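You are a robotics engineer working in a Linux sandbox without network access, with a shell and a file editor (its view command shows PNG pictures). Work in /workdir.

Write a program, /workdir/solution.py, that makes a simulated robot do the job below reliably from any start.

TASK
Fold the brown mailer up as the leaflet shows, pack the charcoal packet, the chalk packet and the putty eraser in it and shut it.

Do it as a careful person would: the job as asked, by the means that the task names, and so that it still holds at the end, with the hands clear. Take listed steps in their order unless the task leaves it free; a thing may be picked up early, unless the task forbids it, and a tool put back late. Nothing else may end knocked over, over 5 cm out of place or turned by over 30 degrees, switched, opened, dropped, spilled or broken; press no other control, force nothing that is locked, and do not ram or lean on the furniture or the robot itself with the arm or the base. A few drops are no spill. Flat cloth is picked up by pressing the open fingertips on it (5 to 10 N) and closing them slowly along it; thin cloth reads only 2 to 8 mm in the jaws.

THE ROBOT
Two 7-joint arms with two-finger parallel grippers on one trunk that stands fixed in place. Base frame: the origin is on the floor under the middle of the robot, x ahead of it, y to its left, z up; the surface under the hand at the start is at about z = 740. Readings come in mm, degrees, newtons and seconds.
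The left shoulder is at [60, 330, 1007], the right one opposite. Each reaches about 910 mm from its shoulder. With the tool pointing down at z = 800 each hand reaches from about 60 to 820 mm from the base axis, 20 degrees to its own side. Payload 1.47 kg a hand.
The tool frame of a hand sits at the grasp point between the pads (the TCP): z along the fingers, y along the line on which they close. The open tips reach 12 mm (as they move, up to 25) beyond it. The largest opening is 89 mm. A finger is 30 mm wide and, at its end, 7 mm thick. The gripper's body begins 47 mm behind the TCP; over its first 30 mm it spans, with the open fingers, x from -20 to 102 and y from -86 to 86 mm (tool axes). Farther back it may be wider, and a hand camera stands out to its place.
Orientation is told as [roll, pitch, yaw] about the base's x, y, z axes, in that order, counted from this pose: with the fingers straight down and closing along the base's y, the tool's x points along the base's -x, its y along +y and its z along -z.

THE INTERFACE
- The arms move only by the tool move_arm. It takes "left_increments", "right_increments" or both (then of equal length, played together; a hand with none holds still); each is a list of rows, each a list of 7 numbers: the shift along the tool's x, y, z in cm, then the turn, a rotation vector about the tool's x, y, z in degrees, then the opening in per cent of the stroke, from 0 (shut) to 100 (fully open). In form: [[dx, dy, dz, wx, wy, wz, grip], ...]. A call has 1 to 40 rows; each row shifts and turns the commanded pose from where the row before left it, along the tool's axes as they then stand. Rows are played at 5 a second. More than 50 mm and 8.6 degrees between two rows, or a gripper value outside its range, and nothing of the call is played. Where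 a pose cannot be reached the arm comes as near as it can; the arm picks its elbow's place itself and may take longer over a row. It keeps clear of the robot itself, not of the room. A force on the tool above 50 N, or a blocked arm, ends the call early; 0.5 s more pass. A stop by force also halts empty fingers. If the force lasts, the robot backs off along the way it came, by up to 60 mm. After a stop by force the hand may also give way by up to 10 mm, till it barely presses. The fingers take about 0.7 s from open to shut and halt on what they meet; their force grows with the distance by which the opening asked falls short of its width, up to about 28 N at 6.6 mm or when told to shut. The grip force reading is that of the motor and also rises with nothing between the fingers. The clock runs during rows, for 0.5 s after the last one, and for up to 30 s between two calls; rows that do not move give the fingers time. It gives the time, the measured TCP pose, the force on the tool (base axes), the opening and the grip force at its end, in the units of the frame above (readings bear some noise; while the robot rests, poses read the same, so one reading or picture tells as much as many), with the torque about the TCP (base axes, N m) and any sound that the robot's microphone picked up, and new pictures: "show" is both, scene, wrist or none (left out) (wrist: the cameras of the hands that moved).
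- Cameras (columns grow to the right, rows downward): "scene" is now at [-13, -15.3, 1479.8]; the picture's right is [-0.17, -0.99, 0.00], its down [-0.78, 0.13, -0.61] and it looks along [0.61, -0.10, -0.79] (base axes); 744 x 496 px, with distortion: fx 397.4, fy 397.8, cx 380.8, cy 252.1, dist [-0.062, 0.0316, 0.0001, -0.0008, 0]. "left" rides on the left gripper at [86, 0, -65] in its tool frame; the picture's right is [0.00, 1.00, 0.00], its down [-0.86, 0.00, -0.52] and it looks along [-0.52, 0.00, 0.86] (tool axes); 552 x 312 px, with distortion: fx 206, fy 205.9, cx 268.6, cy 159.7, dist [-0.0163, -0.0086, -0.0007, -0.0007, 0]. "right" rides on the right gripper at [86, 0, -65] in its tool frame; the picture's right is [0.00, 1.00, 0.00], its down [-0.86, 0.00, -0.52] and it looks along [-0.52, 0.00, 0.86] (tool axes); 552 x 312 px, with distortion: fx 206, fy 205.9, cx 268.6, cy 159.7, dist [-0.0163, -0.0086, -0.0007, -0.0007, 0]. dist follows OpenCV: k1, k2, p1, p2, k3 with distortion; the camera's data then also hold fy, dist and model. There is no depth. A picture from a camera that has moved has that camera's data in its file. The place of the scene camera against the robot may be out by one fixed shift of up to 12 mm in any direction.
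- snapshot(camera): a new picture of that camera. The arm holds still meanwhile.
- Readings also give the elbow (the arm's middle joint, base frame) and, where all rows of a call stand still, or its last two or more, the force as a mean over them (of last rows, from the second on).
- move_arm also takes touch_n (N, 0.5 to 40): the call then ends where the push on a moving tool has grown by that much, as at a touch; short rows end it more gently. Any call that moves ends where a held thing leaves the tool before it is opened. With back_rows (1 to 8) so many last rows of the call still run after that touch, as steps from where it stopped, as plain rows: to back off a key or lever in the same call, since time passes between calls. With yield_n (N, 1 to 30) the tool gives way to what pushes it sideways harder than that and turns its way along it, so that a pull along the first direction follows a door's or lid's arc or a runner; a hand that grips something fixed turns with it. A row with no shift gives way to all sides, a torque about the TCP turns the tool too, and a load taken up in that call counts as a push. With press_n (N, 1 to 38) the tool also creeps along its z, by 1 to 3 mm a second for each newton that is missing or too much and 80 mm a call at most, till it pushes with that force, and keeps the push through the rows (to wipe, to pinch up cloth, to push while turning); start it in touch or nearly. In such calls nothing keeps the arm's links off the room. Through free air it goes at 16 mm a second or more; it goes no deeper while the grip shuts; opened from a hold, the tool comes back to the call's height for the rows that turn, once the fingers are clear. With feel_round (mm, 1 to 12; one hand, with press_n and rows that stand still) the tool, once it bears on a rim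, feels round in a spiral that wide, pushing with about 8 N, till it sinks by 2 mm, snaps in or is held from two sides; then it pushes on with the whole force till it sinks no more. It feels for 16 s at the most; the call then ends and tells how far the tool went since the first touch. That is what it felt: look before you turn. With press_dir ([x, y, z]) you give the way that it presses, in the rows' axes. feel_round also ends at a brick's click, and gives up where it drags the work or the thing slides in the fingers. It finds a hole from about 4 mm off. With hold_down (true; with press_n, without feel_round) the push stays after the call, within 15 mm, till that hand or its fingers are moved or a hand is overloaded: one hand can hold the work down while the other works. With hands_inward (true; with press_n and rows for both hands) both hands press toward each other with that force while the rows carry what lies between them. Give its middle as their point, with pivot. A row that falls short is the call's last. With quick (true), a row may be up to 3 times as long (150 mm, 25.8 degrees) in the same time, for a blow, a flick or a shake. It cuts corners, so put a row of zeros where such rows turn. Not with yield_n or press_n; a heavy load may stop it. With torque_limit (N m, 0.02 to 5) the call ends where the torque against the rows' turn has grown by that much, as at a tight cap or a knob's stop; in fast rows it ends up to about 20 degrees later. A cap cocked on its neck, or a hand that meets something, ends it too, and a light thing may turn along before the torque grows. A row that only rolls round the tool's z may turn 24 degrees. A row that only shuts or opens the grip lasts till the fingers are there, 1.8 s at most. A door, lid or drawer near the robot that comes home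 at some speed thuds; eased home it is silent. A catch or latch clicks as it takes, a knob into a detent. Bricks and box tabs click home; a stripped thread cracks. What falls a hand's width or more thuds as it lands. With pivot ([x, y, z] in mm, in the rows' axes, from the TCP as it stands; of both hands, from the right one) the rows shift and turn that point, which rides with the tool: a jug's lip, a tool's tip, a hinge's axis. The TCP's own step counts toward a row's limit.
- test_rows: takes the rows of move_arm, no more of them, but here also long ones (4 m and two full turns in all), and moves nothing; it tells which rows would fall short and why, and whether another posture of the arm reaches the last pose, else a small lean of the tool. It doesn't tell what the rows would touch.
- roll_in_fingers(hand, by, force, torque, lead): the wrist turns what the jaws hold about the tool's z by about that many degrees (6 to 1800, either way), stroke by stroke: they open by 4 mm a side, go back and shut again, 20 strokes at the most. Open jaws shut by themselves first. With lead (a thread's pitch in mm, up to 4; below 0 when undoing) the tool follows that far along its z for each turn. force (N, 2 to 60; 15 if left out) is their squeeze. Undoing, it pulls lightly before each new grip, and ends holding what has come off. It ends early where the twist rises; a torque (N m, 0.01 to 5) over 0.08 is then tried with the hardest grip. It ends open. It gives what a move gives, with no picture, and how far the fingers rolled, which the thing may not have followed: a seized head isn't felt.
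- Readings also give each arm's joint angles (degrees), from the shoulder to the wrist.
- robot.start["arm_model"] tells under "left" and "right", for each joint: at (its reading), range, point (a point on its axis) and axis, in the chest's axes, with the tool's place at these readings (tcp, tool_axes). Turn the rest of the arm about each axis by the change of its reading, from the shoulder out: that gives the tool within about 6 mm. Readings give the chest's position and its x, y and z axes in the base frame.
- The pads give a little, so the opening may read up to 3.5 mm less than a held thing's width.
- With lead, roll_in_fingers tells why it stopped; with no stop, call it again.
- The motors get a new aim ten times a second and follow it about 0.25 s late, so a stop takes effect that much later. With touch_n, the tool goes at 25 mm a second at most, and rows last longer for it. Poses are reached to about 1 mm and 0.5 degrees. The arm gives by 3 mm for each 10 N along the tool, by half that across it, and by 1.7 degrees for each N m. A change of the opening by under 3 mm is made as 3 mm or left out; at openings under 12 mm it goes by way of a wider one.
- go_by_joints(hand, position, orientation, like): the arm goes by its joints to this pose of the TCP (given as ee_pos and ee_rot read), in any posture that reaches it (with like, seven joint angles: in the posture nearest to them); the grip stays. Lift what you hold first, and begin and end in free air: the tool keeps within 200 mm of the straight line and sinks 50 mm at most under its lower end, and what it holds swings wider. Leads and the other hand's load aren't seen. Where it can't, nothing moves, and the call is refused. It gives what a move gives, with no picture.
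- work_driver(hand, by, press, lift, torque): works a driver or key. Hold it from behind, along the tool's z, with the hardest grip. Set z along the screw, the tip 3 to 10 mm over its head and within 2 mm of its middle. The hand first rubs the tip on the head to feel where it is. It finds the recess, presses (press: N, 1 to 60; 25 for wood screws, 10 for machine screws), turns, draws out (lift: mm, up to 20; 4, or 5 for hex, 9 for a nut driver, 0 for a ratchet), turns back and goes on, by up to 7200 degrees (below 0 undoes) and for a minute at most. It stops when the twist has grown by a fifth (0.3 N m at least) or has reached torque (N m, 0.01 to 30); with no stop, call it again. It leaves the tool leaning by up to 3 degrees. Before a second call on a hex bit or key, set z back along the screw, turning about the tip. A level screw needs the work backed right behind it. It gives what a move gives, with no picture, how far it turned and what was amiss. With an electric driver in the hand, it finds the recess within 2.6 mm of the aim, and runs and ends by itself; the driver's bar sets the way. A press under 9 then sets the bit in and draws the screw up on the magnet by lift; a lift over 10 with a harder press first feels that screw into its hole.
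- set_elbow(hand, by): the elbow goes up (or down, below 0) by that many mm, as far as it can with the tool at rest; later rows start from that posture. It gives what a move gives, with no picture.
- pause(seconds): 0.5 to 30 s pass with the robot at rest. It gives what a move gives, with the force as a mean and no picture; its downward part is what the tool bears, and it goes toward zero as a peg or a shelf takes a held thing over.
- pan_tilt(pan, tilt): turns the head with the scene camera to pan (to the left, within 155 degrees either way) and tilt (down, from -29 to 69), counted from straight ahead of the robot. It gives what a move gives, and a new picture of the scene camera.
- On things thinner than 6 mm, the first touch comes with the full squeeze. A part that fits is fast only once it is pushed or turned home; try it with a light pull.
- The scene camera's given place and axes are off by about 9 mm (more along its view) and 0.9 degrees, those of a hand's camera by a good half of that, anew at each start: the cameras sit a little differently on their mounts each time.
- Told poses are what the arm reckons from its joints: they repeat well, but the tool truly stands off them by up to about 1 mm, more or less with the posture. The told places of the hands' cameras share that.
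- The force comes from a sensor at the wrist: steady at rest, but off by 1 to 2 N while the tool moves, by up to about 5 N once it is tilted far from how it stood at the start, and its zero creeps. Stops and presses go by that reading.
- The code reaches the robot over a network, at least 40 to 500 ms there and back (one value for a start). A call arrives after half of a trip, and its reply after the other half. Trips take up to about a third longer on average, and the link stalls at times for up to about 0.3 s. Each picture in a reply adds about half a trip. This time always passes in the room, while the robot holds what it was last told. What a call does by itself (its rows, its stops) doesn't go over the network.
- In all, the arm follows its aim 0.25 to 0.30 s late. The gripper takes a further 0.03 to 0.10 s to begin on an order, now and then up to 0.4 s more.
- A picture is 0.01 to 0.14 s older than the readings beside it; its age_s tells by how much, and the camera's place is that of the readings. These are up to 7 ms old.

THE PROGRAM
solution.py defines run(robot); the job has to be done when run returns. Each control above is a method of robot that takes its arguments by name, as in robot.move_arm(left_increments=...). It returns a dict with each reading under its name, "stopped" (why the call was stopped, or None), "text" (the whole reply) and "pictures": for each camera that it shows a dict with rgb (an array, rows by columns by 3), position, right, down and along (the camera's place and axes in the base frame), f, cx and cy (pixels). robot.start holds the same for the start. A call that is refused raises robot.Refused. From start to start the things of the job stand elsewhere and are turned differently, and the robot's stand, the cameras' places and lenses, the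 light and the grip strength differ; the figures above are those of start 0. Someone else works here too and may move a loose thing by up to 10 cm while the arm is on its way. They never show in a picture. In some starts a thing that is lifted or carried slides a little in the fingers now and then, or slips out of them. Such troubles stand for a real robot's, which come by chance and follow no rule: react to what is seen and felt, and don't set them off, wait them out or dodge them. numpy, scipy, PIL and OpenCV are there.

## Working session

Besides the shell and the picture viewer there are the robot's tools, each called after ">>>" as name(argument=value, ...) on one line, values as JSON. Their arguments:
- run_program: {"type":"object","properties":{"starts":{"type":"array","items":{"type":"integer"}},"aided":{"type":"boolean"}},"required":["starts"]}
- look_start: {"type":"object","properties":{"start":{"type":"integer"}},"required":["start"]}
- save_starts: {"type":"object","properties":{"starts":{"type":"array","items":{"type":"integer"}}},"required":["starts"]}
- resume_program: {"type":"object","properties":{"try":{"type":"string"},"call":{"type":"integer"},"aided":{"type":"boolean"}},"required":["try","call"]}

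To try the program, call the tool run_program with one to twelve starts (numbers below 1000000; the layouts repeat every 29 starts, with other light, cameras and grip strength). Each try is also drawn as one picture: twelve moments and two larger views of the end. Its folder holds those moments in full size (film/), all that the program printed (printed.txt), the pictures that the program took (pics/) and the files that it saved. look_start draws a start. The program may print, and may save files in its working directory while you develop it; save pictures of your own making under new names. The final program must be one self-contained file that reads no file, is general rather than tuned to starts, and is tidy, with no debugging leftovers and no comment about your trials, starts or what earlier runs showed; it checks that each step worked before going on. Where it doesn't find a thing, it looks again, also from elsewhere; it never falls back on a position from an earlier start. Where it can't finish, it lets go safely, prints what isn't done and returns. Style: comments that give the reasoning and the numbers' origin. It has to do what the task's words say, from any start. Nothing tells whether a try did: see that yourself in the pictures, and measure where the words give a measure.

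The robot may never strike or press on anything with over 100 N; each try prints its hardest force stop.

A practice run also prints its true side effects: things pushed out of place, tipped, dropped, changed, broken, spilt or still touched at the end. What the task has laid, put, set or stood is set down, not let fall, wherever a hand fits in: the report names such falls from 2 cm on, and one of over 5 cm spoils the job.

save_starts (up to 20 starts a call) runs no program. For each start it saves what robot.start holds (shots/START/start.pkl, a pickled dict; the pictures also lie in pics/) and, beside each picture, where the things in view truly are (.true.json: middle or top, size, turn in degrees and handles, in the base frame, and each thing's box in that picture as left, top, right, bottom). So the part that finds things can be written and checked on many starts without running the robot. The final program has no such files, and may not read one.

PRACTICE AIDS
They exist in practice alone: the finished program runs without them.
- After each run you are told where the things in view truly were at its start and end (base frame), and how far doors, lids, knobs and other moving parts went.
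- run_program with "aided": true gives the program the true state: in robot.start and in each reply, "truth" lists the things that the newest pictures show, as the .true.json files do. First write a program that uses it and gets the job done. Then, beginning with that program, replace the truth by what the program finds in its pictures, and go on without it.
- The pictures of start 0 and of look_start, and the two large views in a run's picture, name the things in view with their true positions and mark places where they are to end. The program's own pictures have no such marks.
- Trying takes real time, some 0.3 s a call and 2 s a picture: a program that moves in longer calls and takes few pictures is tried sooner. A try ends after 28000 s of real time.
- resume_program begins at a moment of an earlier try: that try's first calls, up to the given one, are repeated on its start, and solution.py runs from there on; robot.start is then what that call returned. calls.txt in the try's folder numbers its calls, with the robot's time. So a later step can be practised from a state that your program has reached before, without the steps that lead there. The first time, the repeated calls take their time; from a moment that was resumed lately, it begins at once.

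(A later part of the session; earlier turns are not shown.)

>>> run_program(starts=[10,17,2,3], aided=true)

```text
start 10: the program ran to its end; ended at 1002 s after 538 calls; force stops 0; side effects: none; picture: runs/077_start10/film.png
truly, at the start (base frame, mm): brown mailer middle [463.0, 54.0, 741.0], turned -63.0 degrees; charcoal packet middle [669.0, -288.0, 757.0], turned -48.0 degrees; brown mailer inside top [467.0, 56.0, 743.0], turned -63.0 degrees; chalk packet middle [602.0, -341.0, 757.0], turned -51.0 degrees; putty eraser middle [538.0, -393.0, 757.0], turned -55.0 degrees; brown mailer front wall middle [385.0, 15.0, 741.0], turned to -0.0 degrees (shut 90.0, open 0.0); brown mailer left front ear middle [335.0, 116.0, 741.0], turned to -0.0 degrees (shut 90.0, open 0.0); brown mailer right front ear middle [437.0, -85.0, 741.0], turned to -0.0 degrees (shut 90.0, open 0.0); brown mailer left outer wall middle [404.0, 170.0, 741.0], turned to -0.0 degrees (shut 90.0, open 0.0); goods board middle [605.0, -339.0, 750.0], turned -51.0 degrees; brown mailer back wall middle [542.0, 94.0, 741.0], turned to -0.0 degrees (shut 90.0, open 0.0); brown mailer right outer wall middle [522.0, -61.0, 741.0], turned to -0.0 degrees (shut 90.0, open 0.0); brown mailer left wall top middle [386.0, 206.0, 741.0], turned to 0.0 degrees (shut 90.0, open 0.0); brown mailer left back ear middle [489.0, 194.0, 741.0], turned to 0.0 degrees (shut 90.0, open 0.0); brown mailer right wall top middle [540.0, -97.0, 741.0], turned to 0.0 degrees (shut 90.0, open 0.0); brown mailer left inner wall middle [369.0, 241.0, 741.0], turned to 0.0 degrees (shut 90.0, open 0.0)
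truly, at the end (base frame, mm): brown mailer middle [439.0, 112.0, 741.0], turned -87.0 degrees; brown mailer right wall top middle [444.0, 22.0, 815.0], turned to 86.9 degrees (shut 90.0, open 0.0); brown mailer left wall top middle [434.0, 202.0, 815.0], turned to 83.8 degrees (shut 90.0, open 0.0); brown mailer right outer wall middle [444.0, 19.0, 778.0], turned to 89.6 degrees (shut 90.0, open 0.0); brown mailer right inner wall middle [444.0, 26.0, 779.0], turned to 92.5 degrees (shut 90.0, open 0.0); brown mailer left outer wall middle [434.0, 206.0, 778.0], turned to 89.7 degrees (shut 90.0, open 0.0); brown mailer left inner wall middle [435.0, 198.0, 780.0], turned to 95.6 degrees (shut 90.0, open 0.0); brown mailer lid middle [439.0, 112.0, 812.0], turned to 91.4 degrees (shut 90.0, open 0.0); brown mailer front wall middle [387.0, 109.0, 778.0], turned to 89.3 degrees (shut 90.0, open 0.0); brown mailer back wall middle [490.0, 115.0, 778.0], turned to 91.0 degrees (shut 90.0, open 0.0); goods board middle [605.0, -339.0, 750.0], turned -51.0 degrees
truly, parts that move: brown mailer front wall turns from 90 (shut) to 0 (open) degrees: -0 at the start, -0 to 133.1 on the way, 89.3 at the end; brown mailer left front ear turns from 90 (shut) to 0 (open) degrees: -0 at the start, -0 to 139.5 on the way, 89.5 at the end; brown mailer right front ear turns from 90 (shut) to 0 (open) degrees: -0 at the start, -0 to 149.5 on the way, 89.5 at the end; brown mailer left outer wall turns from 90 (shut) to 0 (open) degrees: -0 at the start, -0 to 90.3 on the way, 89.7 at the end; brown mailer back wall turns from 90 (shut) to 0 (open) degrees: -0 at the start, -0 to 91.1 on the way, 91 at the end; brown mailer right outer wall turns from 90 (shut) to 0 (open) degrees: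 -0 at the start, -0 to 90.3 on the way, 89.6 at the end; brown mailer left wall top turns from 90 (shut) to 0 (open) degrees: 0 at the start, -0.1 to 99.4 on the way, 83.8 at the end; brown mailer left back ear turns from 90 (shut) to 0 (open) degrees: 0 at the start, -1.2 to 135.2 on the way, 89.5 at the end
The chalk packet: it has slipped out of the fingers. Trying again.
ALL DONE

start 17: the program ran to its end; ended at 878 s after 667 calls; force stops 0; side effects: chalks was dropped, not set down; chalk packet was let fall 28 cm into its place; picture: runs/077_start17/film.png
truly, at the start (base frame, mm): brown mailer middle [324.0, 181.0, 741.0], turned -110.0 degrees; charcoal packet middle [397.0, -120.0, 757.0], turned 45.0 degrees; brown mailer inside top [328.0, 180.0, 743.0], turned -110.0 degrees; chalk packet middle [455.0, -184.0, 757.0], turned 42.0 degrees; putty eraser middle [509.0, -245.0, 757.0], turned 39.0 degrees; brown mailer back wall middle [407.0, 151.0, 741.0], turned to -0.0 degrees (shut 90.0, open 0.0); brown mailer lid middle [488.0, 121.0, 741.0], turned to -0.0 degrees (shut 90.0, open 0.0); brown mailer right lid wing middle [449.0, 19.0, 741.0], turned to 0.0 degrees (shut 90.0, open 0.0); brown mailer right back ear middle [366.0, 46.0, 741.0], turned to 0.0 degrees (shut 90.0, open 0.0); brown mailer left lid wing middle [525.0, 223.0, 741.0], turned to 0.0 degrees (shut 90.0, open 0.0); brown mailer left back ear middle [445.0, 257.0, 741.0], turned to 0.0 degrees (shut 90.0, open 0.0); brown mailer tuck flap middle [565.0, 92.0, 741.0], turned to -0.0 degrees (shut 90.0, open 0.0); goods board middle [452.0, -181.0, 750.0], turned 42.0 degrees; brown mailer right outer wall middle [279.0, 59.0, 741.0], turned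 to -0.0 degrees (shut 90.0, open 0.0); brown mailer left outer wall middle [369.0, 303.0, 741.0], turned to -0.0 degrees (shut 90.0, open 0.0); brown mailer right wall top middle [265.0, 22.0, 741.0], turned to 0.0 degrees (shut 90.0, open 0.0)
truly, at the end (base frame, mm): brown mailer middle [281.0, 4.0, 741.0], turned -15.0 degrees; charcoal packet middle [397.0, -122.0, 757.0], turned 45.0 degrees; brown mailer inside top [282.0, 8.0, 743.0], turned -15.0 degrees; chalk packet middle [410.0, -37.0, 765.0], turned -89.0 degrees; putty eraser middle [509.0, -245.0, 757.0], turned 39.0 degrees; brown mailer tuck flap middle [295.0, 55.0, 947.0], turned to -0.0 degrees (shut 90.0, open 0.0); brown mailer right lid wing middle [400.0, 26.0, 863.0], turned to -0.1 degrees (shut 90.0, open 0.0); brown mailer lid middle [295.0, 55.0, 864.0], turned to 0.4 degrees (shut 90.0, open 0.0); brown mailer right wall top middle [368.0, -19.0, 814.0], turned to 93.3 degrees (shut 90.0, open 0.0); brown mailer right outer wall middle [371.0, -20.0, 778.0], turned to 89.6 degrees (shut 90.0, open 0.0); brown mailer right inner wall middle [364.0, -18.0, 779.0], turned to 86.1 degrees (shut 90.0, open 0.0); brown mailer left lid wing middle [190.0, 83.0, 863.0], turned to 0.1 degrees (shut 90.0, open 0.0); brown mailer back wall middle [294.0, 54.0, 778.0], turned to 89.5 degrees (shut 90.0, open 0.0); brown mailer front wall middle [267.0, -45.0, 778.0], turned to 90.0 degrees (shut 90.0, open 0.0); brown mailer left wall top middle [194.0, 28.0, 814.0], turned to 91.7 degrees (shut 90.0, open 0.0); brown mailer left inner wall middle [198.0, 27.0, 779.0], turned to 87.7 degrees (shut 90.0, open 0.0)
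truly, parts that move: brown mailer back wall turns from 90 (shut) to 0 (open) degrees: -0 at the start, -0 to 89.5 on the way, 89.5 at the end; brown mailer lid turns from 90 (shut) to 0 (open) degrees: -0 at the start, -0.4 to 12.1 on the way, 0.4 at the end; brown mailer right lid wing turns from 90 (shut) to 0 (open) degrees: 0 at the start, -0.1 to 0.1 on the way, -0.1 at the end; brown mailer right back ear turns from 90 (shut) to 0 (open) degrees: 0 at the start, -4.6 to 141.4 on the way, 89.5 at the end; brown mailer left lid wing turns from 90 (shut) to 0 (open) degrees: 0 at the start, 0 to 0.4 on the way, 0.1 at the end; brown mailer left back ear turns from 90 (shut) to 0 (open) degrees: 0 at the start, -1.2 to 137.7 on the way, 89.5 at the end; brown mailer tuck flap turns from 90 (shut) to 0 (open) degrees: -0 at the start, -0 to 0.2 on the way, -0 at the end; brown mailer right outer wall turns from 90 (shut) to 0 (open) degrees: -0 at the start, -0 to 90.3 on the way, 89.6 at the end
The chalk packet: it has slipped out of the fingers. Trying again.
The chalk packet: the fingers do not get down beside it. Trying again.
The chalk packet: the fingers do not get down beside it. Trying again.
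The chalk packet: the fingers do not get down beside it. Trying again.
The chalk packet: the fingers do not get down beside it. Trying again.
The chalk packet: the fingers do not get down beside it. Trying again.
The chalk packet: the fingers do not get down beside it. Trying again.
The chalk packet: the fingers do not get down beside it. Trying again.
[459] TROUBLE it is not in its place in the box @ pack_good:1462 r[255.  -65.9 319.2]F[ 0.4  0.4 -0.6] l[264.9 -12.5 319.5]F[-0.   0.2  0.1] B90 F90 Ro90 Rt95 Ri85 Rfe90 Lt92 d[ 66.2 -22.7] 5.9
Trouble with packing the chalk packet: it is not in its place in the box.
The chalk packet: the fingers do not get down beside it. Trying again.
The chalk packet: it has moved. Trying again.
The chalk packet: it has moved. Trying again.
The chalk packet: it has moved. Trying again.
The chalk packet: it has moved. Trying again.
The chalk packet: it has moved. Trying again.
The chalk packet: it has moved. Trying again.
The chalk packet: it has moved. Trying again.
[572] TROUBLE it is not in its place in the box @ pack_good:1462 r[254.8 -65.8 320.1]F[ 0.4 -0.3 -0.9] l[265.  -12.4 319.6]F[0.1 0.3 0.1] B90 F90 Ro90 Rt93 Ri86 Lo90 Lt92 d[ 215.  -171.8] 68.9
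Trouble with packing the chalk packet: it is not in its place in the box.
The chalk packet: it has moved. Trying again.
The chalk packet: it has moved. Trying again.
The chalk packet: it has moved. Trying again.
The chalk packet: it has moved. Trying again.
The chalk packet: it has moved. Trying again.
The chalk packet: it has moved. Trying again.
The chalk packet: it has moved. Trying again.
The chalk packet: it has moved. Trying again.
[667] TROUBLE it is not in its place in the box @ pack_good:1462 r[254.8 -65.2 320.3]F[ 0.7 -0.3 -1.1] l[265.  -12.3 319.6]F[-0.   0.1  0. ] B90 F90 Ro90 Rt93 Ri86 Lo90 Lt92 d[ 215.  -171.8] 68.9
Trouble with packing the chalk packet: it is not in its place in the box.
GAVE UP chalk

start 2: the program ran to its end; ended at 890 s after 508 calls; force stops 0; side effects: none; picture: runs/077_start2/film.png
truly, at the start (base frame, mm): brown mailer middle [452.0, 164.0, 741.0], turned -75.0 degrees; charcoal packet middle [397.0, -237.0, 757.0], turned 77.0 degrees; brown mailer inside top [456.0, 165.0, 743.0], turned -75.0 degrees; chalk packet middle [479.0, -262.0, 757.0], turned 73.0 degrees; putty eraser middle [558.0, -285.0, 757.0], turned 70.0 degrees; goods board middle [475.0, -261.0, 750.0], turned 73.0 degrees; brown mailer front wall middle [367.0, 142.0, 741.0], turned to -0.0 degrees (shut 90.0, open 0.0); brown mailer right front ear middle [397.0, 33.0, 741.0], turned to -0.0 degrees (shut 90.0, open 0.0); brown mailer right outer wall middle [485.0, 38.0, 741.0], turned to -0.0 degrees (shut 90.0, open 0.0); brown mailer right wall top middle [495.0, 0.0, 741.0], turned to 0.0 degrees (shut 90.0, open 0.0); brown mailer left front ear middle [340.0, 251.0, 741.0], turned to -0.0 degrees (shut 90.0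, open 0.0); brown mailer right inner wall middle [505.0, -38.0, 741.0], turned to 0.0 degrees (shut 90.0, open 0.0); brown mailer right back ear middle [565.0, 77.0, 741.0], turned to 0.0 degrees (shut 90.0, open 0.0); brown mailer back wall middle [538.0, 187.0, 741.0], turned to -0.0 degrees (shut 90.0, open 0.0); brown mailer left outer wall middle [419.0, 290.0, 741.0], turned to -0.0 degrees (shut 90.0, open 0.0); brown mailer left wall top middle [409.0, 329.0, 741.0], turned to 0.0 degrees (shut 90.0, open 0.0)
truly, at the end (base frame, mm): brown mailer right wall top middle [430.0, 33.0, 815.0], turned to 86.2 degrees (shut 90.0, open 0.0); brown mailer left wall top middle [429.0, 214.0, 815.0], turned to 89.4 degrees (shut 90.0, open 0.0); brown mailer right outer wall middle [430.0, 30.0, 778.0], turned to 89.6 degrees (shut 90.0, open 0.0); brown mailer left outer wall middle [429.0, 217.0, 778.0], turned to 89.6 degrees (shut 90.0, open 0.0); brown mailer left inner wall middle [429.0, 210.0, 779.0], turned to 90.1 degrees (shut 90.0, open 0.0); goods board middle [475.0, -261.0, 750.0], turned 73.0 degrees; brown mailer lid middle [430.0, 123.0, 812.0], turned to 91.4 degrees (shut 90.0, open 0.0); brown mailer front wall middle [378.0, 123.0, 778.0], turned to 89.3 degrees (shut 90.0, open 0.0); brown mailer back wall middle [480.0, 124.0, 778.0], turned to 91.0 degrees (shut 90.0, open 0.0)
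truly, parts that move: brown mailer front wall turns from 90 (shut) to 0 (open) degrees: -0 at the start, -0 to 134 on the way, 89.3 at the end; brown mailer right front ear turns from 90 (shut) to 0 (open) degrees: -0 at the start, -0 to 147.7 on the way, 89.5 at the end; brown mailer right outer wall turns from 90 (shut) to 0 (open) degrees: -0 at the start, -0 to 90.3 on the way, 89.6 at the end; brown mailer right wall top turns from 90 (shut) to 0 (open) degrees: 0 at the start, -0.3 to 98.5 on the way, 86.2 at the end; brown mailer left front ear turns from 90 (shut) to 0 (open) degrees: -0 at the start, -0 to 139.3 on the way, 89.4 at the end; brown mailer right inner wall turns from 90 (shut) to 0 (open) degrees: 0 at the start, 0 to 109.1 on the way, 93.2 at the end; brown mailer right back ear turns from 90 (shut) to 0 (open) degrees: 0 at the start, -4.2 to 138.8 on the way, 89.4 at the end; brown mailer back wall turns from 90 (shut) to 0 (open) degrees: -0 at the start, -0 to 91.1 on the way, 91 at the end
ALL DONE

start 3: the program ran to its end; ended at 1234 s after 805 calls; force stops 0; side effects: none; picture: runs/077_start3/film.png
truly, at the start (base frame, mm): brown mailer middle [498.0, 285.0, 741.0], turned -61.0 degrees; charcoal packet middle [625.0, -275.0, 757.0], turned -116.0 degrees; brown mailer inside top [502.0, 287.0, 743.0], turned -61.0 degrees; chalk packet middle [550.0, -233.0, 757.0], turned -119.0 degrees; putty eraser middle [478.0, -193.0, 757.0], turned -123.0 degrees; goods board middle [553.0, -235.0, 750.0], turned -119.0 degrees; brown mailer back wall middle [575.0, 328.0, 741.0], turned to -0.0 degrees (shut 90.0, open 0.0); brown mailer lid middle [651.0, 370.0, 741.0], turned to -0.0 degrees (shut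 90.0, open 0.0); brown mailer left back ear middle [519.0, 425.0, 741.0], turned to 0.0 degrees (shut 90.0, open 0.0); brown mailer left lid wing middle [597.0, 464.0, 741.0], turned to 0.0 degrees (shut 90.0, open 0.0); brown mailer right back ear middle [629.0, 229.0, 741.0], turned to 0.0 degrees (shut 90.0, open 0.0); brown mailer left outer wall middle [435.0, 398.0, 741.0], turned to -0.0 degrees (shut 90.0, open 0.0); brown mailer right lid wing middle [703.0, 274.0, 741.0], turned to 0.0 degrees (shut 90.0, open 0.0); brown mailer tuck flap middle [723.0, 410.0, 741.0], turned to -0.0 degrees (shut 90.0, open 0.0); brown mailer right outer wall middle [562.0, 171.0, 741.0], turned to -0.0 degrees (shut 90.0, open 0.0); brown mailer left wall top middle [416.0, 433.0, 741.0], turned to 0.0 degrees (shut 90.0, open 0.0)
truly, at the end (base frame, mm): brown mailer middle [426.0, 157.0, 741.0], turned -88.0 degrees; brown mailer right wall top middle [429.0, 67.0, 815.0], turned to 84.4 degrees (shut 90.0, open 0.0); brown mailer left wall top middle [423.0, 247.0, 815.0], turned to 86.9 degrees (shut 90.0, open 0.0); brown mailer right outer wall middle [429.0, 64.0, 778.0], turned to 89.6 degrees (shut 90.0, open 0.0); brown mailer left outer wall middle [423.0, 251.0, 778.0], turned to 89.6 degrees (shut 90.0, open 0.0); brown mailer left inner wall middle [423.0, 244.0, 779.0], turned to 92.5 degrees (shut 90.0, open 0.0); brown mailer lid middle [426.0, 157.0, 812.0], turned to 91.4 degrees (shut 90.0, open 0.0); goods board middle [553.0, -235.0, 750.0], turned -119.0 degrees; brown mailer front wall middle [374.0, 156.0, 778.0], turned to 89.3 degrees (shut 90.0, open 0.0); brown mailer back wall middle [477.0, 159.0, 778.0], turned to 91.0 degrees (shut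 90.0, open 0.0)
truly, parts that move: brown mailer back wall turns from 90 (shut) to 0 (open) degrees: -0 at the start, -0 to 91.1 on the way, 91 at the end; brown mailer lid turns from 90 (shut) to 0 (open) degrees: -0 at the start, -2.8 to 91.5 on the way, 91.4 at the end; brown mailer left back ear turns from 90 (shut) to 0 (open) degrees: 0 at the start, -1.2 to 136.2 on the way, 89.4 at the end; brown mailer left lid wing turns from 90 (shut) to 0 (open) degrees: 0 at the start, -5.7 to 157.6 on the way, 93.8 at the end; brown mailer right back ear turns from 90 (shut) to 0 (open) degrees: 0 at the start, -4.3 to 138.4 on the way, 89.5 at the end; brown mailer left outer wall turns from 90 (shut) to 0 (open) degrees: -0 at the start, -0 to 90.3 on the way, 89.6 at the end; brown mailer right lid wing turns from 90 (shut) to 0 (open) degrees: 0 at the start, 0 to 162.4 on the way, 96.9 at the end; brown mailer tuck flap turns from 90 (shut) to 0 (open) degrees: -0 at the start, -0 to 130.8 on the way, 88.3 at the end
The putty eraser: it has slipped out of the fingers. Trying again.
The putty eraser: it is not between the fingers. Trying again.
The putty eraser: it is not between the fingers. Trying again.
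The putty eraser: it is not between the fingers. Trying again.
The putty eraser: a pose was out of reach. Trying again.
The putty eraser: it is not between the fingers. Trying again.
The putty eraser: it is not between the fingers. Trying again.
The putty eraser: it is not between the fingers. Trying again.
[499] TROUBLE it is not in its place in the box @ pack_good:1462 r[259.6 -51.1 318.9]F[-0.4 -0.3  0.3] l[266.6 -26.9 320. ]F[0.4 0.1 0.2] Ro90 Rt85 Ri94 Lo90 Lt87 Li92 d[-1.6  2.1] -1.0
Trouble with packing the putty eraser: it is not in its place in the box.
The putty eraser: it is not between the fingers. Trying again.
The putty eraser: it is not between the fingers. Trying again.
The putty eraser: it is not between the fingers. Trying again.
The putty eraser: it is not between the fingers. Trying again.
The charcoal packet: it has moved. Trying again.
ALL DONE
```

```bash
cd /workdir && sed -n '/== left/,$p' runs/077_start17/log.txt | head -32 | cut -c1-200; echo; sed -n '/== chalk/,$p' runs/077_start3/log.txt | head -32 | cut -c1-200; echo;  grep -B3 -A3 again runs/077_start10/log.txt | cut -c1-200; grep -h "swing" runs/077_*/log.txt | cut -c1-120 | head -20
```

```text
== left done at call 285 t=525s real=1054s
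[287] fit chalk (0, 1, 5) err[-0.5  1.3  0. ] -0.4 pitch0.0/0 [421.  -15.2  17. ]
[293] fit chalk (0, 1, 2, 5) err[ 0.6 -0.4  2.7] -0.3 pitch0.0/0 [422.7 -14.2  19.7]
[296] fit chalk (0, 1, 2, 5) err[0.5 0.1 1.5] -0.0 pitch0.0/0 [422.3 -14.3  18.5]
[299] fit chalk (0, 1, 2, 5) err[-0.2 -0.7 -0.3] 0.1 pitch0.0/0 [423.  -15.   16.7]
[303] grip r 47 -> 50.2 19N
[307] look n330 s0.38  | B89 F89 Ro90 Rt82 Ri97 Li88 d[-0.2  0.5] -0.4
   >308 move heard: thud
   >308 move stopped in row 10 (right hand): the held thing left the tool; the commanded pose is now the measured one
The chalk packet: it has slipped out of the fingers. Trying again.
[314] fit chalk (0, 1, 5) err[-5.5 -0.3  9. ] 0.2 pitch0.0/0 [133.4 -42.1  17. ]
[320] fit chalk (0, 1, 2, 5) err[-1.8  0.1  5.2] -0.3 pitch0.0/0 [133.4 -38.4  13.2]
[323] fit chalk (0, 1, 2, 5) err[-1.3  0.7  2.8] -0.1 pitch0.0/0 [132.9 -37.9  10.8]
[326] fit chalk (0, 1, 2, 5) err[-1.3  1.8 -0.5] -0.0 pitch0.0/0 [131.8 -37.8   7.5]
The chalk packet: the fingers do not get down beside it. Trying again.
   >329 move right hand out of reach, approached as far as the arm can: row 15 (row 15: joint 7 at its end (1 is at the shoulder); short by 1.0 mm and 8.0 degrees)
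   >330 move right hand out of reach, approached as far as the arm can: row 1 (row 1: joint 7 at its end (1 is at the shoulder); short by 4.0 mm and 4.0 degrees)
[338] fit chalk (0, 1, 5) err[-5.9  0.   9. ] -0.7 pitch0.0/0 [140.2 -42.2  17. ]
[344] fit chalk (0, 1, 2, 5) err[-1.7  0.9  4.9] 0.9 pitch0.0/0 [139.7 -37.9  12.9]
[347] fit chalk (0, 1, 2, 5) err[-0.9  0.3  3.1] 0.4 pitch0.0/0 [140.4 -37.2  11.1]
[350] fit chalk (0, 1, 2, 5) err[-3.1 16.4 -0.4] -6.6 pitch0.0/0 [142.3 -37.6   7.6]
The chalk packet: the fingers do not get down beside it. Trying again.
[358] fit chalk (0, 1, 5) err[-5.9 -0.1  9. ] 0.4 pitch0.0/0 [158.4 -42.1  17. ]
[364] fit chalk (0, 1, 2, 5) err[-1.6  0.8  5.5] 0.3 pitch0.0/0 [158.  -37.7  13.5]
[367] fit chalk (0, 1, 2, 5) err[-0.9  1.1  2.8] 0.3 pitch0.0/0 [157.7 -37.   10.8]
[370] fit chalk (0, 1, 2, 5) err[ 0.6  0.2 -0.1] -0.1 pitch0.0/0 [158.7 -35.6   7.9]
The chalk packet: the fingers do not get down beside it. Trying again.
[378] fit chalk (0, 1, 5) err[-5.8 -0.6  9. ] -0.4 pitch0.0/0 [166.  -40.7  17. ]
[384] fit chalk (0, 1, 2, 5) err[-0.8 -0.8  4. ] -0.4 pitch0.0/0 [166.7 -35.8  12. ]
[387] fit chalk (0, 1, 2, 5) err[-0.3 -0.2  1.6] -0.2 pitch0.0/0 [166.3 -35.3   9.6]
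[390] fit chalk (0, 1, 2, 5) err[-0.3  1.5  0.1] 0.1 pitch0.0/0 [165.5 -35.1   8.1]
The chalk packet: the fingers do not get down beside it. Trying again.

== chalk done at call 319 t=583s real=1144s
[321] fit putty (0, 1, 5) err[1.2 1.4 0. ] 1.0 pitch0.0/0 [353.5  32.4  17. ]
[327] fit putty (0, 1, 2, 5) err[ 0.6 -1.1 -1.2] 0.7 pitch0.0/0 [356.   31.7  15.8]
[330] fit putty (0, 1, 2, 5) err[ 1.  -0.7 -1.4] 1.4 pitch0.0/0 [355.6  32.1  15.6]
[333] fit putty (0, 1, 2, 5) err[ 1.5 -1.  -1.4] 0.4 pitch0.0/0 [355.9  32.6  15.6]
[337] grip r 49 -> 51.7 6N
   >338 move stopped in row 8 (right hand): the held thing left the tool; the commanded pose is now the measured one
The putty eraser: it has slipped out of the fingers. Trying again.
[344] fit putty (0, 1, 5) err[-3.4  2.1  4. ] 7.9 pitch0.0/13 [292.2  -6.8  17. ]
[350] fit putty (0, 1, 2, 5) err[-2.5 -0.2  6. ] 1.5 pitch0.0/13 [294.5  -6.   19. ]
[353] fit putty (0, 1, 2, 5) err[-2.4  0.6  4.8] 1.3 pitch0.0/13 [293.7  -5.9  17.8]
[356] fit putty (0, 1, 2, 5) err[-2.4 -2.  10.3] -89.6 pitch0.0/13 [296.3  -6.   23.3]
The putty eraser: it is not between the fingers. Trying again.
[368] fit putty (0, 1, 5) err[-3.4  2.4  4. ] 9.2 pitch0.0/13 [291.9  -6.8  17. ]
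[374] fit putty (0, 1, 2, 5) err[-3.   0.6  6.4] 2.5 pitch0.0/13 [293.7  -6.5  19.4]
[377] fit putty (0, 1, 2, 5) err[-2.3  0.8  4.1] 3.1 pitch0.0/13 [293.6  -5.8  17.1]
[380] fit putty (0, 1, 2, 5) err[-5.2 -1.3 14. ] -87.8 pitch0.0/13 [295.5  -8.7  27. ]
The putty eraser: it is not between the fingers. Trying again.
[390] fit putty (0, 1, 5) err[-3.8  2.7  4. ] 10.0 pitch0.0/13 [291.6  -7.2  17. ]
[396] fit putty (0, 1, 2, 5) err[-3.3  0.3  6.4] 1.6 pitch0.0/13 [293.9  -6.8  19.4]
[399] fit putty (0, 1, 2, 5) err[-2.9  1.2  4.9] 1.6 pitch0.0/13 [293.1  -6.3  17.9]
[402] fit putty (0, 1, 2, 5) err[-5.  -1.4 12. ] 88.4 pitch0.0/13 [295.7  -8.5  25. ]
The putty eraser: it is not between the fingers. Trying again.
[412] fit putty (0, 1, 5) err[-4.3  2.   4. ] 8.9 pitch0.0/13 [291.3  -8.7  17. ]
[418] fit putty (0, 1, 2, 5) err[-2.8 -0.1  5.5] 2.2 pitch0.0/13 [293.3  -7.2  18.5]
[421] fit putty (0, 1, 2, 5) err[-2.6  0.3  4.7] 1.8 pitch0.0/13 [292.9  -7.   17.7]
[424] fit putty (0, 1, 2, 5) err[-4.2  1.3 13.4] -88.3 pitch0.0/13 [291.9  -8.6  26.4]
   >426 move right hand out of reach, approached as far as the arm can: row 3 (row 3: joint 7 at its end (1 is at the shoulder); short by 4.0 mm and 1.0 degrees)
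The putty eraser: a pose was out of reach. Trying again.
[434] fit putty (0, 1, 5) err[-4.  2.  4.] 8.5 pitch0.0/13 [291.2  -8.4  17. ]
[440] fit putty (0, 1, 2, 5) err[-2.7 -0.2  5.9] 2.0 pitch0.0/13 [293.4  -7.2  18.9]
[443] fit putty (0, 1, 2, 5) err[-2.7  0.3  5. ] 2.0 pitch0.0/13 [292.9  -7.1  18. ]

[299] fit chalk (0, 1, 2, 5) err[-0.4  0.3  1.4] -0.2 pitch0.0/0 [459.5 139.   18.4]
[303] grip r 47 -> 50.0 19N
   >304 move stopped in row 11 (right hand): the held thing left the tool; the commanded pose is now the measured one
The chalk packet: it has slipped out of the fingers. Trying again.
[310] fit chalk (0, 1, 5) err[ 0.2  2.2 -4. ] -1.1 pitch0.0/16 [356.6  61.3  17. ]
[316] fit chalk (0, 1, 2, 5) err[-2.9  1.8  9.8] 1.2 pitch0.0/16 [356.9  58.1  30.8]
[319] fit chalk (0, 1, 2, 5) err[-3.   1.6  7.3] 1.1 pitch0.0/16 [357.1  58.   28.3]
[98] swing r clearance 41 dq[-238.9   -1.   260.1  -13.3  -49.3   13.1   41.2]
[97] swing r clearance 6 dq[-234.2  -10.5  254.2   -7.1  -48.1    3.6   38. ]
[268] swing l clearance 9 dq[ 223.9  -55.4 -283.2  -16.1   83.3   15.8  282.7]
[91] swing r clearance 39 dq[-246.5   -8.3  267.1   -9.   -49.2    5.9   41.9]
[261] swing l clearance 19 dq[ 222.8  -39.3 -288.9   -8.8   88.2   18.   271.6]
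[98] swing r clearance 42 dq[-243.1   -7.2  258.9   -7.1  -41.     5.6   32.5]
[269] swing l clearance 12 dq[ 228.   -43.4 -289.2  -11.6   83.7   18.8  278.1]
[740] swing l clearance 41 dq[-128.2   96.3  184.5   15.3  -82.9   -5.1  -35.4]
```

```bash
cd /workdir && cat b.sh && wc -l src/* dev/* && cat src/0_head.py src/1_mailer.py src/2_vision.py
```

```text
#!/bin/bash
# ./b.sh <<E def run... E  : dev build;  ./b.sh final : final build
cd /workdir
if [ "$1" = final ]; then cat src/*.py > solution.py; else cat src/*.py dev/hook.py - > solution.py; fi
python3 -m py_compile solution.py && rm -rf __pycache__
    73 src/0_head.py
   113 src/1_mailer.py
   206 src/2_vision.py
   288 src/3_arms.py
   213 src/4_survey.py
   315 src/5_fold.py
   256 src/6_pack.py
   127 src/7_shut.py
    51 src/8_run.py
    13 dev/geo.py
   119 dev/hook.py
    61 dev/kin.py
    88 dev/lib0.py
    26 dev/load.py
    87 dev/model.py
   206 dev/steps.py
     8 dev/t.py
  2250 total
"""Fold the brown mailer up, pack the three goods in it and shut it.

Lengths are in mm, angles in degrees, forces in N.

Most places are given in the mailer's frame: the origin lies on the table under
the middle of the base panel, u runs to the right, v toward the lid and w up.
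Strokes are written for the right hand and the right half of the mailer, and
are mirrored (side = -1) for the left.
"""
import re
from collections import namedtuple
from contextlib import suppress
from functools import partial

import cv2
import numpy as np
from scipy.optimize import minimize
from scipy.spatial.transform import Rotation

RIGHT, LEFT = 1, -1
UP = np.array([0., 0., 1.])


class Trouble(Exception):
    """A step did not work out."""


# ------------------------------------------------------------------ rotations

def skew(a):
    return np.array([[0, -a[2], a[1]], [a[2], 0, -a[0]], [-a[1], a[0], 0]])


def turn(axis, degrees):
    k = skew(np.divide(axis, np.linalg.norm(axis)))
    a = np.radians(degrees)
    return np.eye(3) + np.sin(a) * k + (1 - np.cos(a)) * k @ k


def rx(degrees):
    return turn((1, 0, 0), degrees)


def ry(degrees):
    return turn((0, 1, 0), degrees)


def rz(degrees):
    return turn((0, 0, 1), degrees)


def rotation_vector(matrix):
    return Rotation.from_matrix(matrix).as_rotvec(degrees=True)


def wrap(degrees, period=360):
    return (degrees + period / 2) % period - period / 2


# The tool's axes at roll = pitch = yaw = 0.
TOOL_DOWN = np.diag([-1., 1., -1.])


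def down(camera):
    """The tool pointing down, with its camera toward this azimuth."""
    return rz(camera + 180) @ TOOL_DOWN


def lean(azimuth, degrees, camera):
    """As down(camera), with the gripper's body then tipped toward the azimuth."""
    return turn(rz(azimuth)[:, 1], degrees) @ down(camera)


# ----------------------------------------------------------------- the mailer

CARD = 3.0        # thickness of the card; the creases run in its middle plane
HALF_DEPTH = 51.5  # from the middle of the base to the front and back creases

Panel = namedtuple('Panel', 'parent hinge axis outline')


def rectangle(u0, u1, v0, v1):
    return [(u0, v0), (u1, v0), (u1, v1), (u0, v1)]


def cut_pattern():
    """The flat blank, measured in hand-camera pictures. Panels that come in
    pairs are named (name, side). A crease's angle is 0 when flat, 90 when folded."""
    panels = {
        'base': Panel(None, None, None, rectangle(-93.2, 93.2, -51.5, 51.5)),
        'front': Panel('base', (0, -51.5), (-1, 0, 0), rectangle(-89.9, 89.9, -124.3, -51.5)),
        'back': Panel('base', (0, 51.5), (1, 0, 0), rectangle(-89.9, 89.9, 51.5, 124.5)),
        'lid': Panel('back', (0, 124.5), (1, 0, 0), rectangle(-82, 82, 124.5, 224)),
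        'tuck': Panel('lid', (0, 224), (1, 0, 0),
                      [(-78, 224), (78, 224), (78, 276), (64, 291), (-64, 291), (-78, 276)])}
    ear = [(89.9, 54.8), (138, 54.8), (138, 107), (114, 122.6), (89.9, 122.6)]
    wing = [(82, 128.8), (103, 132.7), (118, 141), (133, 154), (147, 171), (147, 196), (82, 217)]
    for side in (RIGHT, LEFT):
        for name, parent, hinge, outline in (
                ('back ear', 'back', 89.9, ear),
                ('front ear', 'front', 89.9, [(u, -v) for u, v in ear]),
                ('wing', 'lid', 82, wing),
                ('outer', 'base', 93.2, rectangle(93.2, 166.3, -53.2, 53.2)),
                ('top', ('outer', side), 166.3, rectangle(166.3, 173, -49.7, 49.7)),
                ('inner', ('top', side), 173,
                 [(173, -49.7), (243.6, -46), (243.6, 46), (173, 49.7)])):
            panels[name, side] = Panel(parent, (side * hinge, 0), (0, -side, 0),
                                       [(side * u, v) for u, v in outline])
    return panels


PANELS = cut_pattern()


def panel_frames(angles):
    """For each panel, the turn and shift from the flat blank to where it is folded."""
    frames = {'base': (np.eye(3), np.zeros(3))}
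    for name, panel in PANELS.items():
        if panel.parent:
            rot, shift = frames[panel.parent]
            if angles.get(name):
                fold = turn(panel.axis, angles[name])
                hinge = np.array([*panel.hinge, CARD / 2])
                rot, shift = rot @ fold, shift + rot @ (hinge - fold @ hinge)
            frames[name] = rot, shift
    return frames


def on(angles, name, u, v, w=0.):
    """Where the point (u, v, w) of the flat blank gets to with that panel.
    w = 0 is the face that lay on the table, the outside of the box."""
    rot, shift = panel_frames(angles)[name]
    return rot @ (u, v, w) + shift


class Mailer:
    """What is known of the mailer: its place, its heading and its creases' angles."""

    def __init__(self, origin, yaw, angles=None):
        self.origin, self.yaw = np.array(origin, float), yaw
        self.angles = dict(angles or {})

    def copy(self):
        return Mailer(self.origin, self.yaw, self.angles)

    def to_base(self, points):
        return self.origin + np.asarray(points, float) @ rz(self.yaw).T

    def from_base(self, points):
        return (np.asarray(points, float) - self.origin) @ rz(self.yaw)

    def frames(self):
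        """The panels' turns and shifts into the robot's base frame, stacked."""
        rots, shifts = zip(*panel_frames(self.angles).values())
        return rz(self.yaw) @ np.array(rots), self.to_base(shifts)

    def faces(self):
        """The corners of both faces of every panel, in the base frame."""
        return [np.array([(u, v, w) for u, v in panel.outline]) @ rot.T + shift
                for panel, rot, shift in zip(PANELS.values(), *self.frames())
                for w in (0, CARD)]


def edge_samples():
    """Points every 7 mm along the panels' edges: panel number, place, direction."""
    numbers, places, directions = [], [], []
    for number, panel in enumerate(PANELS.values()):
        corners = np.array([(u, v, 0.) for u, v in panel.outline])
        for a, b in zip(corners, np.roll(corners, -1, 0)):
            length = np.linalg.norm(b - a)
            # Corners are blurred in a picture, so the last 5 mm are left out.
            for along in np.arange(5, length - 4.9, 7):
                numbers.append(number)
                places.append(a + (b - a) * along / length)
                directions.append((b - a) / length)
    return np.array(numbers), np.array(places), np.array(directions)


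EDGE_PANEL, EDGE_PLACE, EDGE_DIRECTION = edge_samples()


def edge_points(mailer, which, places):
    rots, shifts = mailer.frames()
    return np.einsum('nij,nj->ni', rots[EDGE_PANEL[which]], places) + shifts[EDGE_PANEL[which]]


# --------------------------------------------------------------------- seeing

def sample(image, points):
    """The image between its pixels, at an array of (column, row)."""
    grid = np.asarray(points, np.float32).reshape(len(points), -1, 2)
    values = cv2.remap(np.asarray(image, np.float32), grid, None, cv2.INTER_LINEAR)
    return values.reshape(np.shape(points)[:-1] + np.shape(image)[2:])


def fill(shape, polygons):
    mask = np.zeros(shape, np.uint8)
    for polygon in polygons:
        cv2.fillPoly(mask, [np.round(np.clip(polygon, -3e3, 3e3) * 16).astype(np.int32)], 1, shift=4)
    return mask


def disc(radius):
    return cv2.getStructuringElement(cv2.MORPH_ELLIPSE, (2 * radius + 1,) * 2)


class View:
    """One picture, with its pixels sorted into card, table and anything else.

    Colour is judged by log(R/G) and log(B/G), which a shadow leaves alone, and
    counted from the table's green in the same picture, which takes out the
    camera's colour cast. Card then lies near (0.35, -0.15), and whatever is
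    white, grey or black near (0.17, 0.11)."""

    def __init__(self, picture, error):
        self.picture = picture
        self.error = error  # of the camera's mount: shift (mm), turn (degrees), in its own axes
        self.axes = np.array([picture['right'], picture['down'], picture['along']], float).T
        self.rgb = cv2.GaussianBlur(np.asarray(picture['rgb'], np.float32), (0, 0), 0.7) + 4
        red, blue = (np.log(self.rgb[..., i] / self.rgb[..., 1]) for i in (0, 2))
        greenness = np.clip(-0.1 - red - blue, 0, 0.2) * (red < 0.05)
        counts, reds, blues = np.histogram2d(red.ravel(), blue.ravel(), 60, [(-.5, .1), (-.4, .2)],
                                             weights=greenness.ravel())
        i, j = np.unravel_index(cv2.GaussianBlur(counts, (0, 0), 2.5).argmax(), counts.shape)
        self.red, self.blue = red - reds[i:i + 2].mean(), blue - blues[j:j + 2].mean()
        self.table = (np.abs(self.red + 0.02) < 0.12) & (np.abs(self.blue + 0.03) < 0.11)
        self.card = (self.red > 0.24) & (self.red < 0.62) & (self.blue < -0.03)

    def camera(self):
        return (self.picture['position'] + self.axes @ self.error[:3],
                self.axes @ Rotation.from_rotvec(self.error[3:], degrees=True).as_matrix())

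    def project(self, points):
        position, axes = self.camera()
        local = (np.asarray(points, float) - position) @ axes
        # Far outside the picture the lens formula would fold back into it.
        x, y = (np.clip(local[..., i] / np.maximum(local[..., 2], 1), -1.6, 1.6) for i in (0, 1))
        p = self.picture
        k1, k2, p1, p2, k3 = p.get('dist', (0,) * 5)
        r2 = x * x + y * y
        radial = 1 + r2 * (k1 + r2 * (k2 + r2 * k3))
        x, y = (x * radial + 2 * p1 * x * y + p2 * (r2 + 2 * x * x),
                y * radial + 2 * p2 * x * y + p1 * (r2 + 2 * y * y))
        return np.stack([p['f'] * x + p['cx'], p.get('fy', p['f']) * y + p['cy']], -1)

    def silhouette(self, mailer):
        return fill(self.card.shape, [self.project(face) for face in mailer.faces()])

    def cast(self, points, z):
        """Where the camera's rays through the points meet the level z."""
        position, _ = self.camera()
        rays = np.asarray(points, float) - position
        return position + rays * ((z - position[2]) / np.minimum(rays[..., 2:], -1e-3))

    def ground(self, z):
        """Where each pixel's ray meets the level z, with the lens's distortion left out."""
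        position, axes = self.camera()
        p = self.picture
        rows, columns = np.indices(self.card.shape)
        rays = np.stack(np.broadcast_arrays(columns - p['cx'], rows - p['cy'], p['f']), -1)
        return self.cast(position + rays @ axes.T, z)


class Chart:
    """A level grid to look at pictures from above: rows run along x, columns along y."""

    def __init__(self, middle, half_size, pitch):
        self.corner, self.pitch = np.array(middle[:2]) - half_size, pitch
        x, y = (self.corner[i] + np.arange(0, 2 * half_size[i], pitch) for i in (0, 1))
        self.points = np.stack(np.broadcast_arrays(x[:, None], y[None, :], middle[2]), -1)

    def warp(self, view, image):
        return sample(image, view.project(self.points))

    def cells(self, points):
        return ((np.asarray(points)[..., :2] - self.corner) / self.pitch)[..., ::-1]

    def place(self, cells):
        return self.corner + np.asarray(cells)[..., ::-1] * self.pitch


def search_mailer(view, guess, radius, turns):
    """The place and heading, to a few mm, at which the mailer's silhouette
    covers most card and is ringed by most table."""
    span = 340  # the blank ends 300 mm from the middle of its base
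    whole = Chart(guess.origin, np.full(2, span + radius), 4)
    stamp = Chart(guess.origin, np.full(2, span), 4)
    evidence = whole.warp(view, view.card * 1. - view.table)
    best, best_score = None, -np.inf
    for angle in turns:
        trial = Mailer(guess.origin, guess.yaw + angle, guess.angles)
        inside = fill(stamp.points.shape[:2],
                      [stamp.cells(view.cast(face, guess.origin[2])) for face in trial.faces()])
        pattern = 2. * inside - cv2.dilate(inside, disc(5))
        scores = cv2.matchTemplate(evidence, pattern.astype(np.float32), cv2.TM_CCORR)
        _, score, _, cell = cv2.minMaxLoc(scores)
        if score > best_score:
            trial.origin[:2] = whole.place(cell) + span
            best, best_score = trial, score
    return best


def match_edges(view, mailer, reach):
    """Pair the model's silhouette edges with steps from card to table, up to
    reach pixels away. Gives the samples' numbers, their places on the blank,
    the edges' normals in the picture and how far along these the steps lie.
    Close to a camera, where the model's own faults look large, the last two are scaled down."""
    which = np.arange(len(EDGE_PANEL))
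    low, high, ahead = (view.project(edge_points(mailer, which, EDGE_PLACE + extra))
                        for extra in (0, UP * CARD, EDGE_DIRECTION))
    normal = (ahead - low) @ [[0, 1], [-1, 0]]
    normal /= np.linalg.norm(normal, axis=1, keepdims=True) + 1e-9
    mask = view.silhouette(mailer)
    normal[sample(mask, low + 3 * normal) > sample(mask, low - 3 * normal)] *= -1
    # Of the two rims of a cut edge, the outer one makes the silhouette.
    upper = ((high - low) * normal).sum(1) > 0
    pixel = np.where(upper[:, None], high, low)

    def across(image, offsets):
        return sample(image, pixel[:, None] + normal[:, None] * np.array(offsets)[:, None])

    clear = (across(mask, (1.7, 3, 4.5)).max(1) < 0.5) & (across(mask, (-1.5, -3)).min(1) > 0.5)
    offsets = np.arange(-reach - 3, reach + 3.1, 0.5)
    card, table, red = (across(image, offsets) for image in (view.card, view.table, view.red))
    # A step has card 2.5 to 3 px before it, table as far behind it, and passes
    # the colour half way between the two in its middle.
    n = len(offsets) - 12
    half = (red[:, :n] + red[:, 12:]) / 2
    before, after = red[:, 6:n + 6] - half, red[:, 7:n + 7] - half
    step = ((card[:, :n] + card[:, 1:n + 1] > 1) & (table[:, 11:n + 11] + table[:, 12:] > 1)
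            & (before >= 0) & (after < 0))
    found = offsets[6:n + 6] + 0.5 * before / np.maximum(before - after, 1e-6)
    nearest = np.where(step, np.abs(found), np.inf).argmin(1)
    keep = clear & step.any(1)
    distance = (pixel * normal).sum(1) + found[which, nearest]
    places = EDGE_PLACE + upper[:, None] * UP * CARD
    scale = np.minimum(np.linalg.norm(edge_points(mailer, which, places) - view.camera()[0], axis=1) / 280, 1)
    return which[keep], places[keep], (normal * scale[:, None])[keep], (distance * scale)[keep]


Fit = namedtuple('Fit', 'mailers count spread sigma')


def fit_mailers(sightings, creases=None, errors=(), reaches=(8, 5, 3, 2, 2)):
    """Lay the model's edges onto those in the pictures (Gauss-Newton, with
    outliers weighted down).

    sightings: (mailer, its views) for each place at which it was seen.
    creases: the angles to fit as well, each with how unsure it is.
    errors: camera errors to fit as well (in place), each with how unsure it is.
    Gives the fitted mailers, the number of edge points that agree, their spread
    in pixels, and how unsure the first mailer's x, y, yaw and creases remain."""
    creases = creases or {}
    mailers = [mailer.copy() for mailer, _ in sightings]
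    unknowns = []  # (container, key, uncertainty)
    for mailer in mailers:
        unknowns += [(mailer.origin, 0, 15), (mailer.origin, 1, 15), (vars(mailer), 'yaw', 6)]
        for name, unsure in creases.items():
            mailer.angles.setdefault(name, 0)
            unknowns.append((mailer.angles, name, unsure))
    unknowns += [(error, i, unsure[i // 3]) for error, unsure in errors for i in range(6)]
    prior = np.array([where[key] for where, key, _ in unknowns], float)
    stiffness = np.array([unsure for _, _, unsure in unknowns], float) ** -2

    def misses():
        return np.concatenate([
            (view.project(edge_points(mailer, which, places)) * normal).sum(1) - distance
            for mailer, view, (which, places, normal, distance) in pairs])

    for reach in reaches:
        pairs = [(mailer, view, match_edges(view, mailer, reach))
                 for mailer, (_, views) in zip(mailers, sightings) for view in views]
        miss = misses()
        slopes = np.empty((len(miss), len(unknowns)))
        for i, (where, key, _) in enumerate(unknowns):
            where[key] += 0.05
            slopes[:, i] = (misses() - miss) / 0.05
            where[key] -= 0.05
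        drift = np.array([where[key] for where, key, _ in unknowns]) - prior
        change = np.zeros(len(unknowns))
        for scale in np.geomspace(reach, 0.7, 6):
            # Neighbouring points err alike, so each counts as good to 1 px only.
            weights = 1 / (1 + ((miss + slopes @ change) / scale) ** 2)
            system = slopes.T * weights @ slopes + np.diag(stiffness)
            change = -np.linalg.solve(system, slopes.T @ (weights * miss) + stiffness * drift)
        for (where, key, _), amount in zip(unknowns, change):
            where[key] += amount
    left = np.abs(miss + slopes @ change)
    sigma = dict(zip(['x', 'y', 'yaw', *creases], np.sqrt(np.diag(np.linalg.inv(system)))))
    return Fit(mailers, int((left < 1.2).sum()), np.median(left) if len(left) else np.inf, sigma)
```

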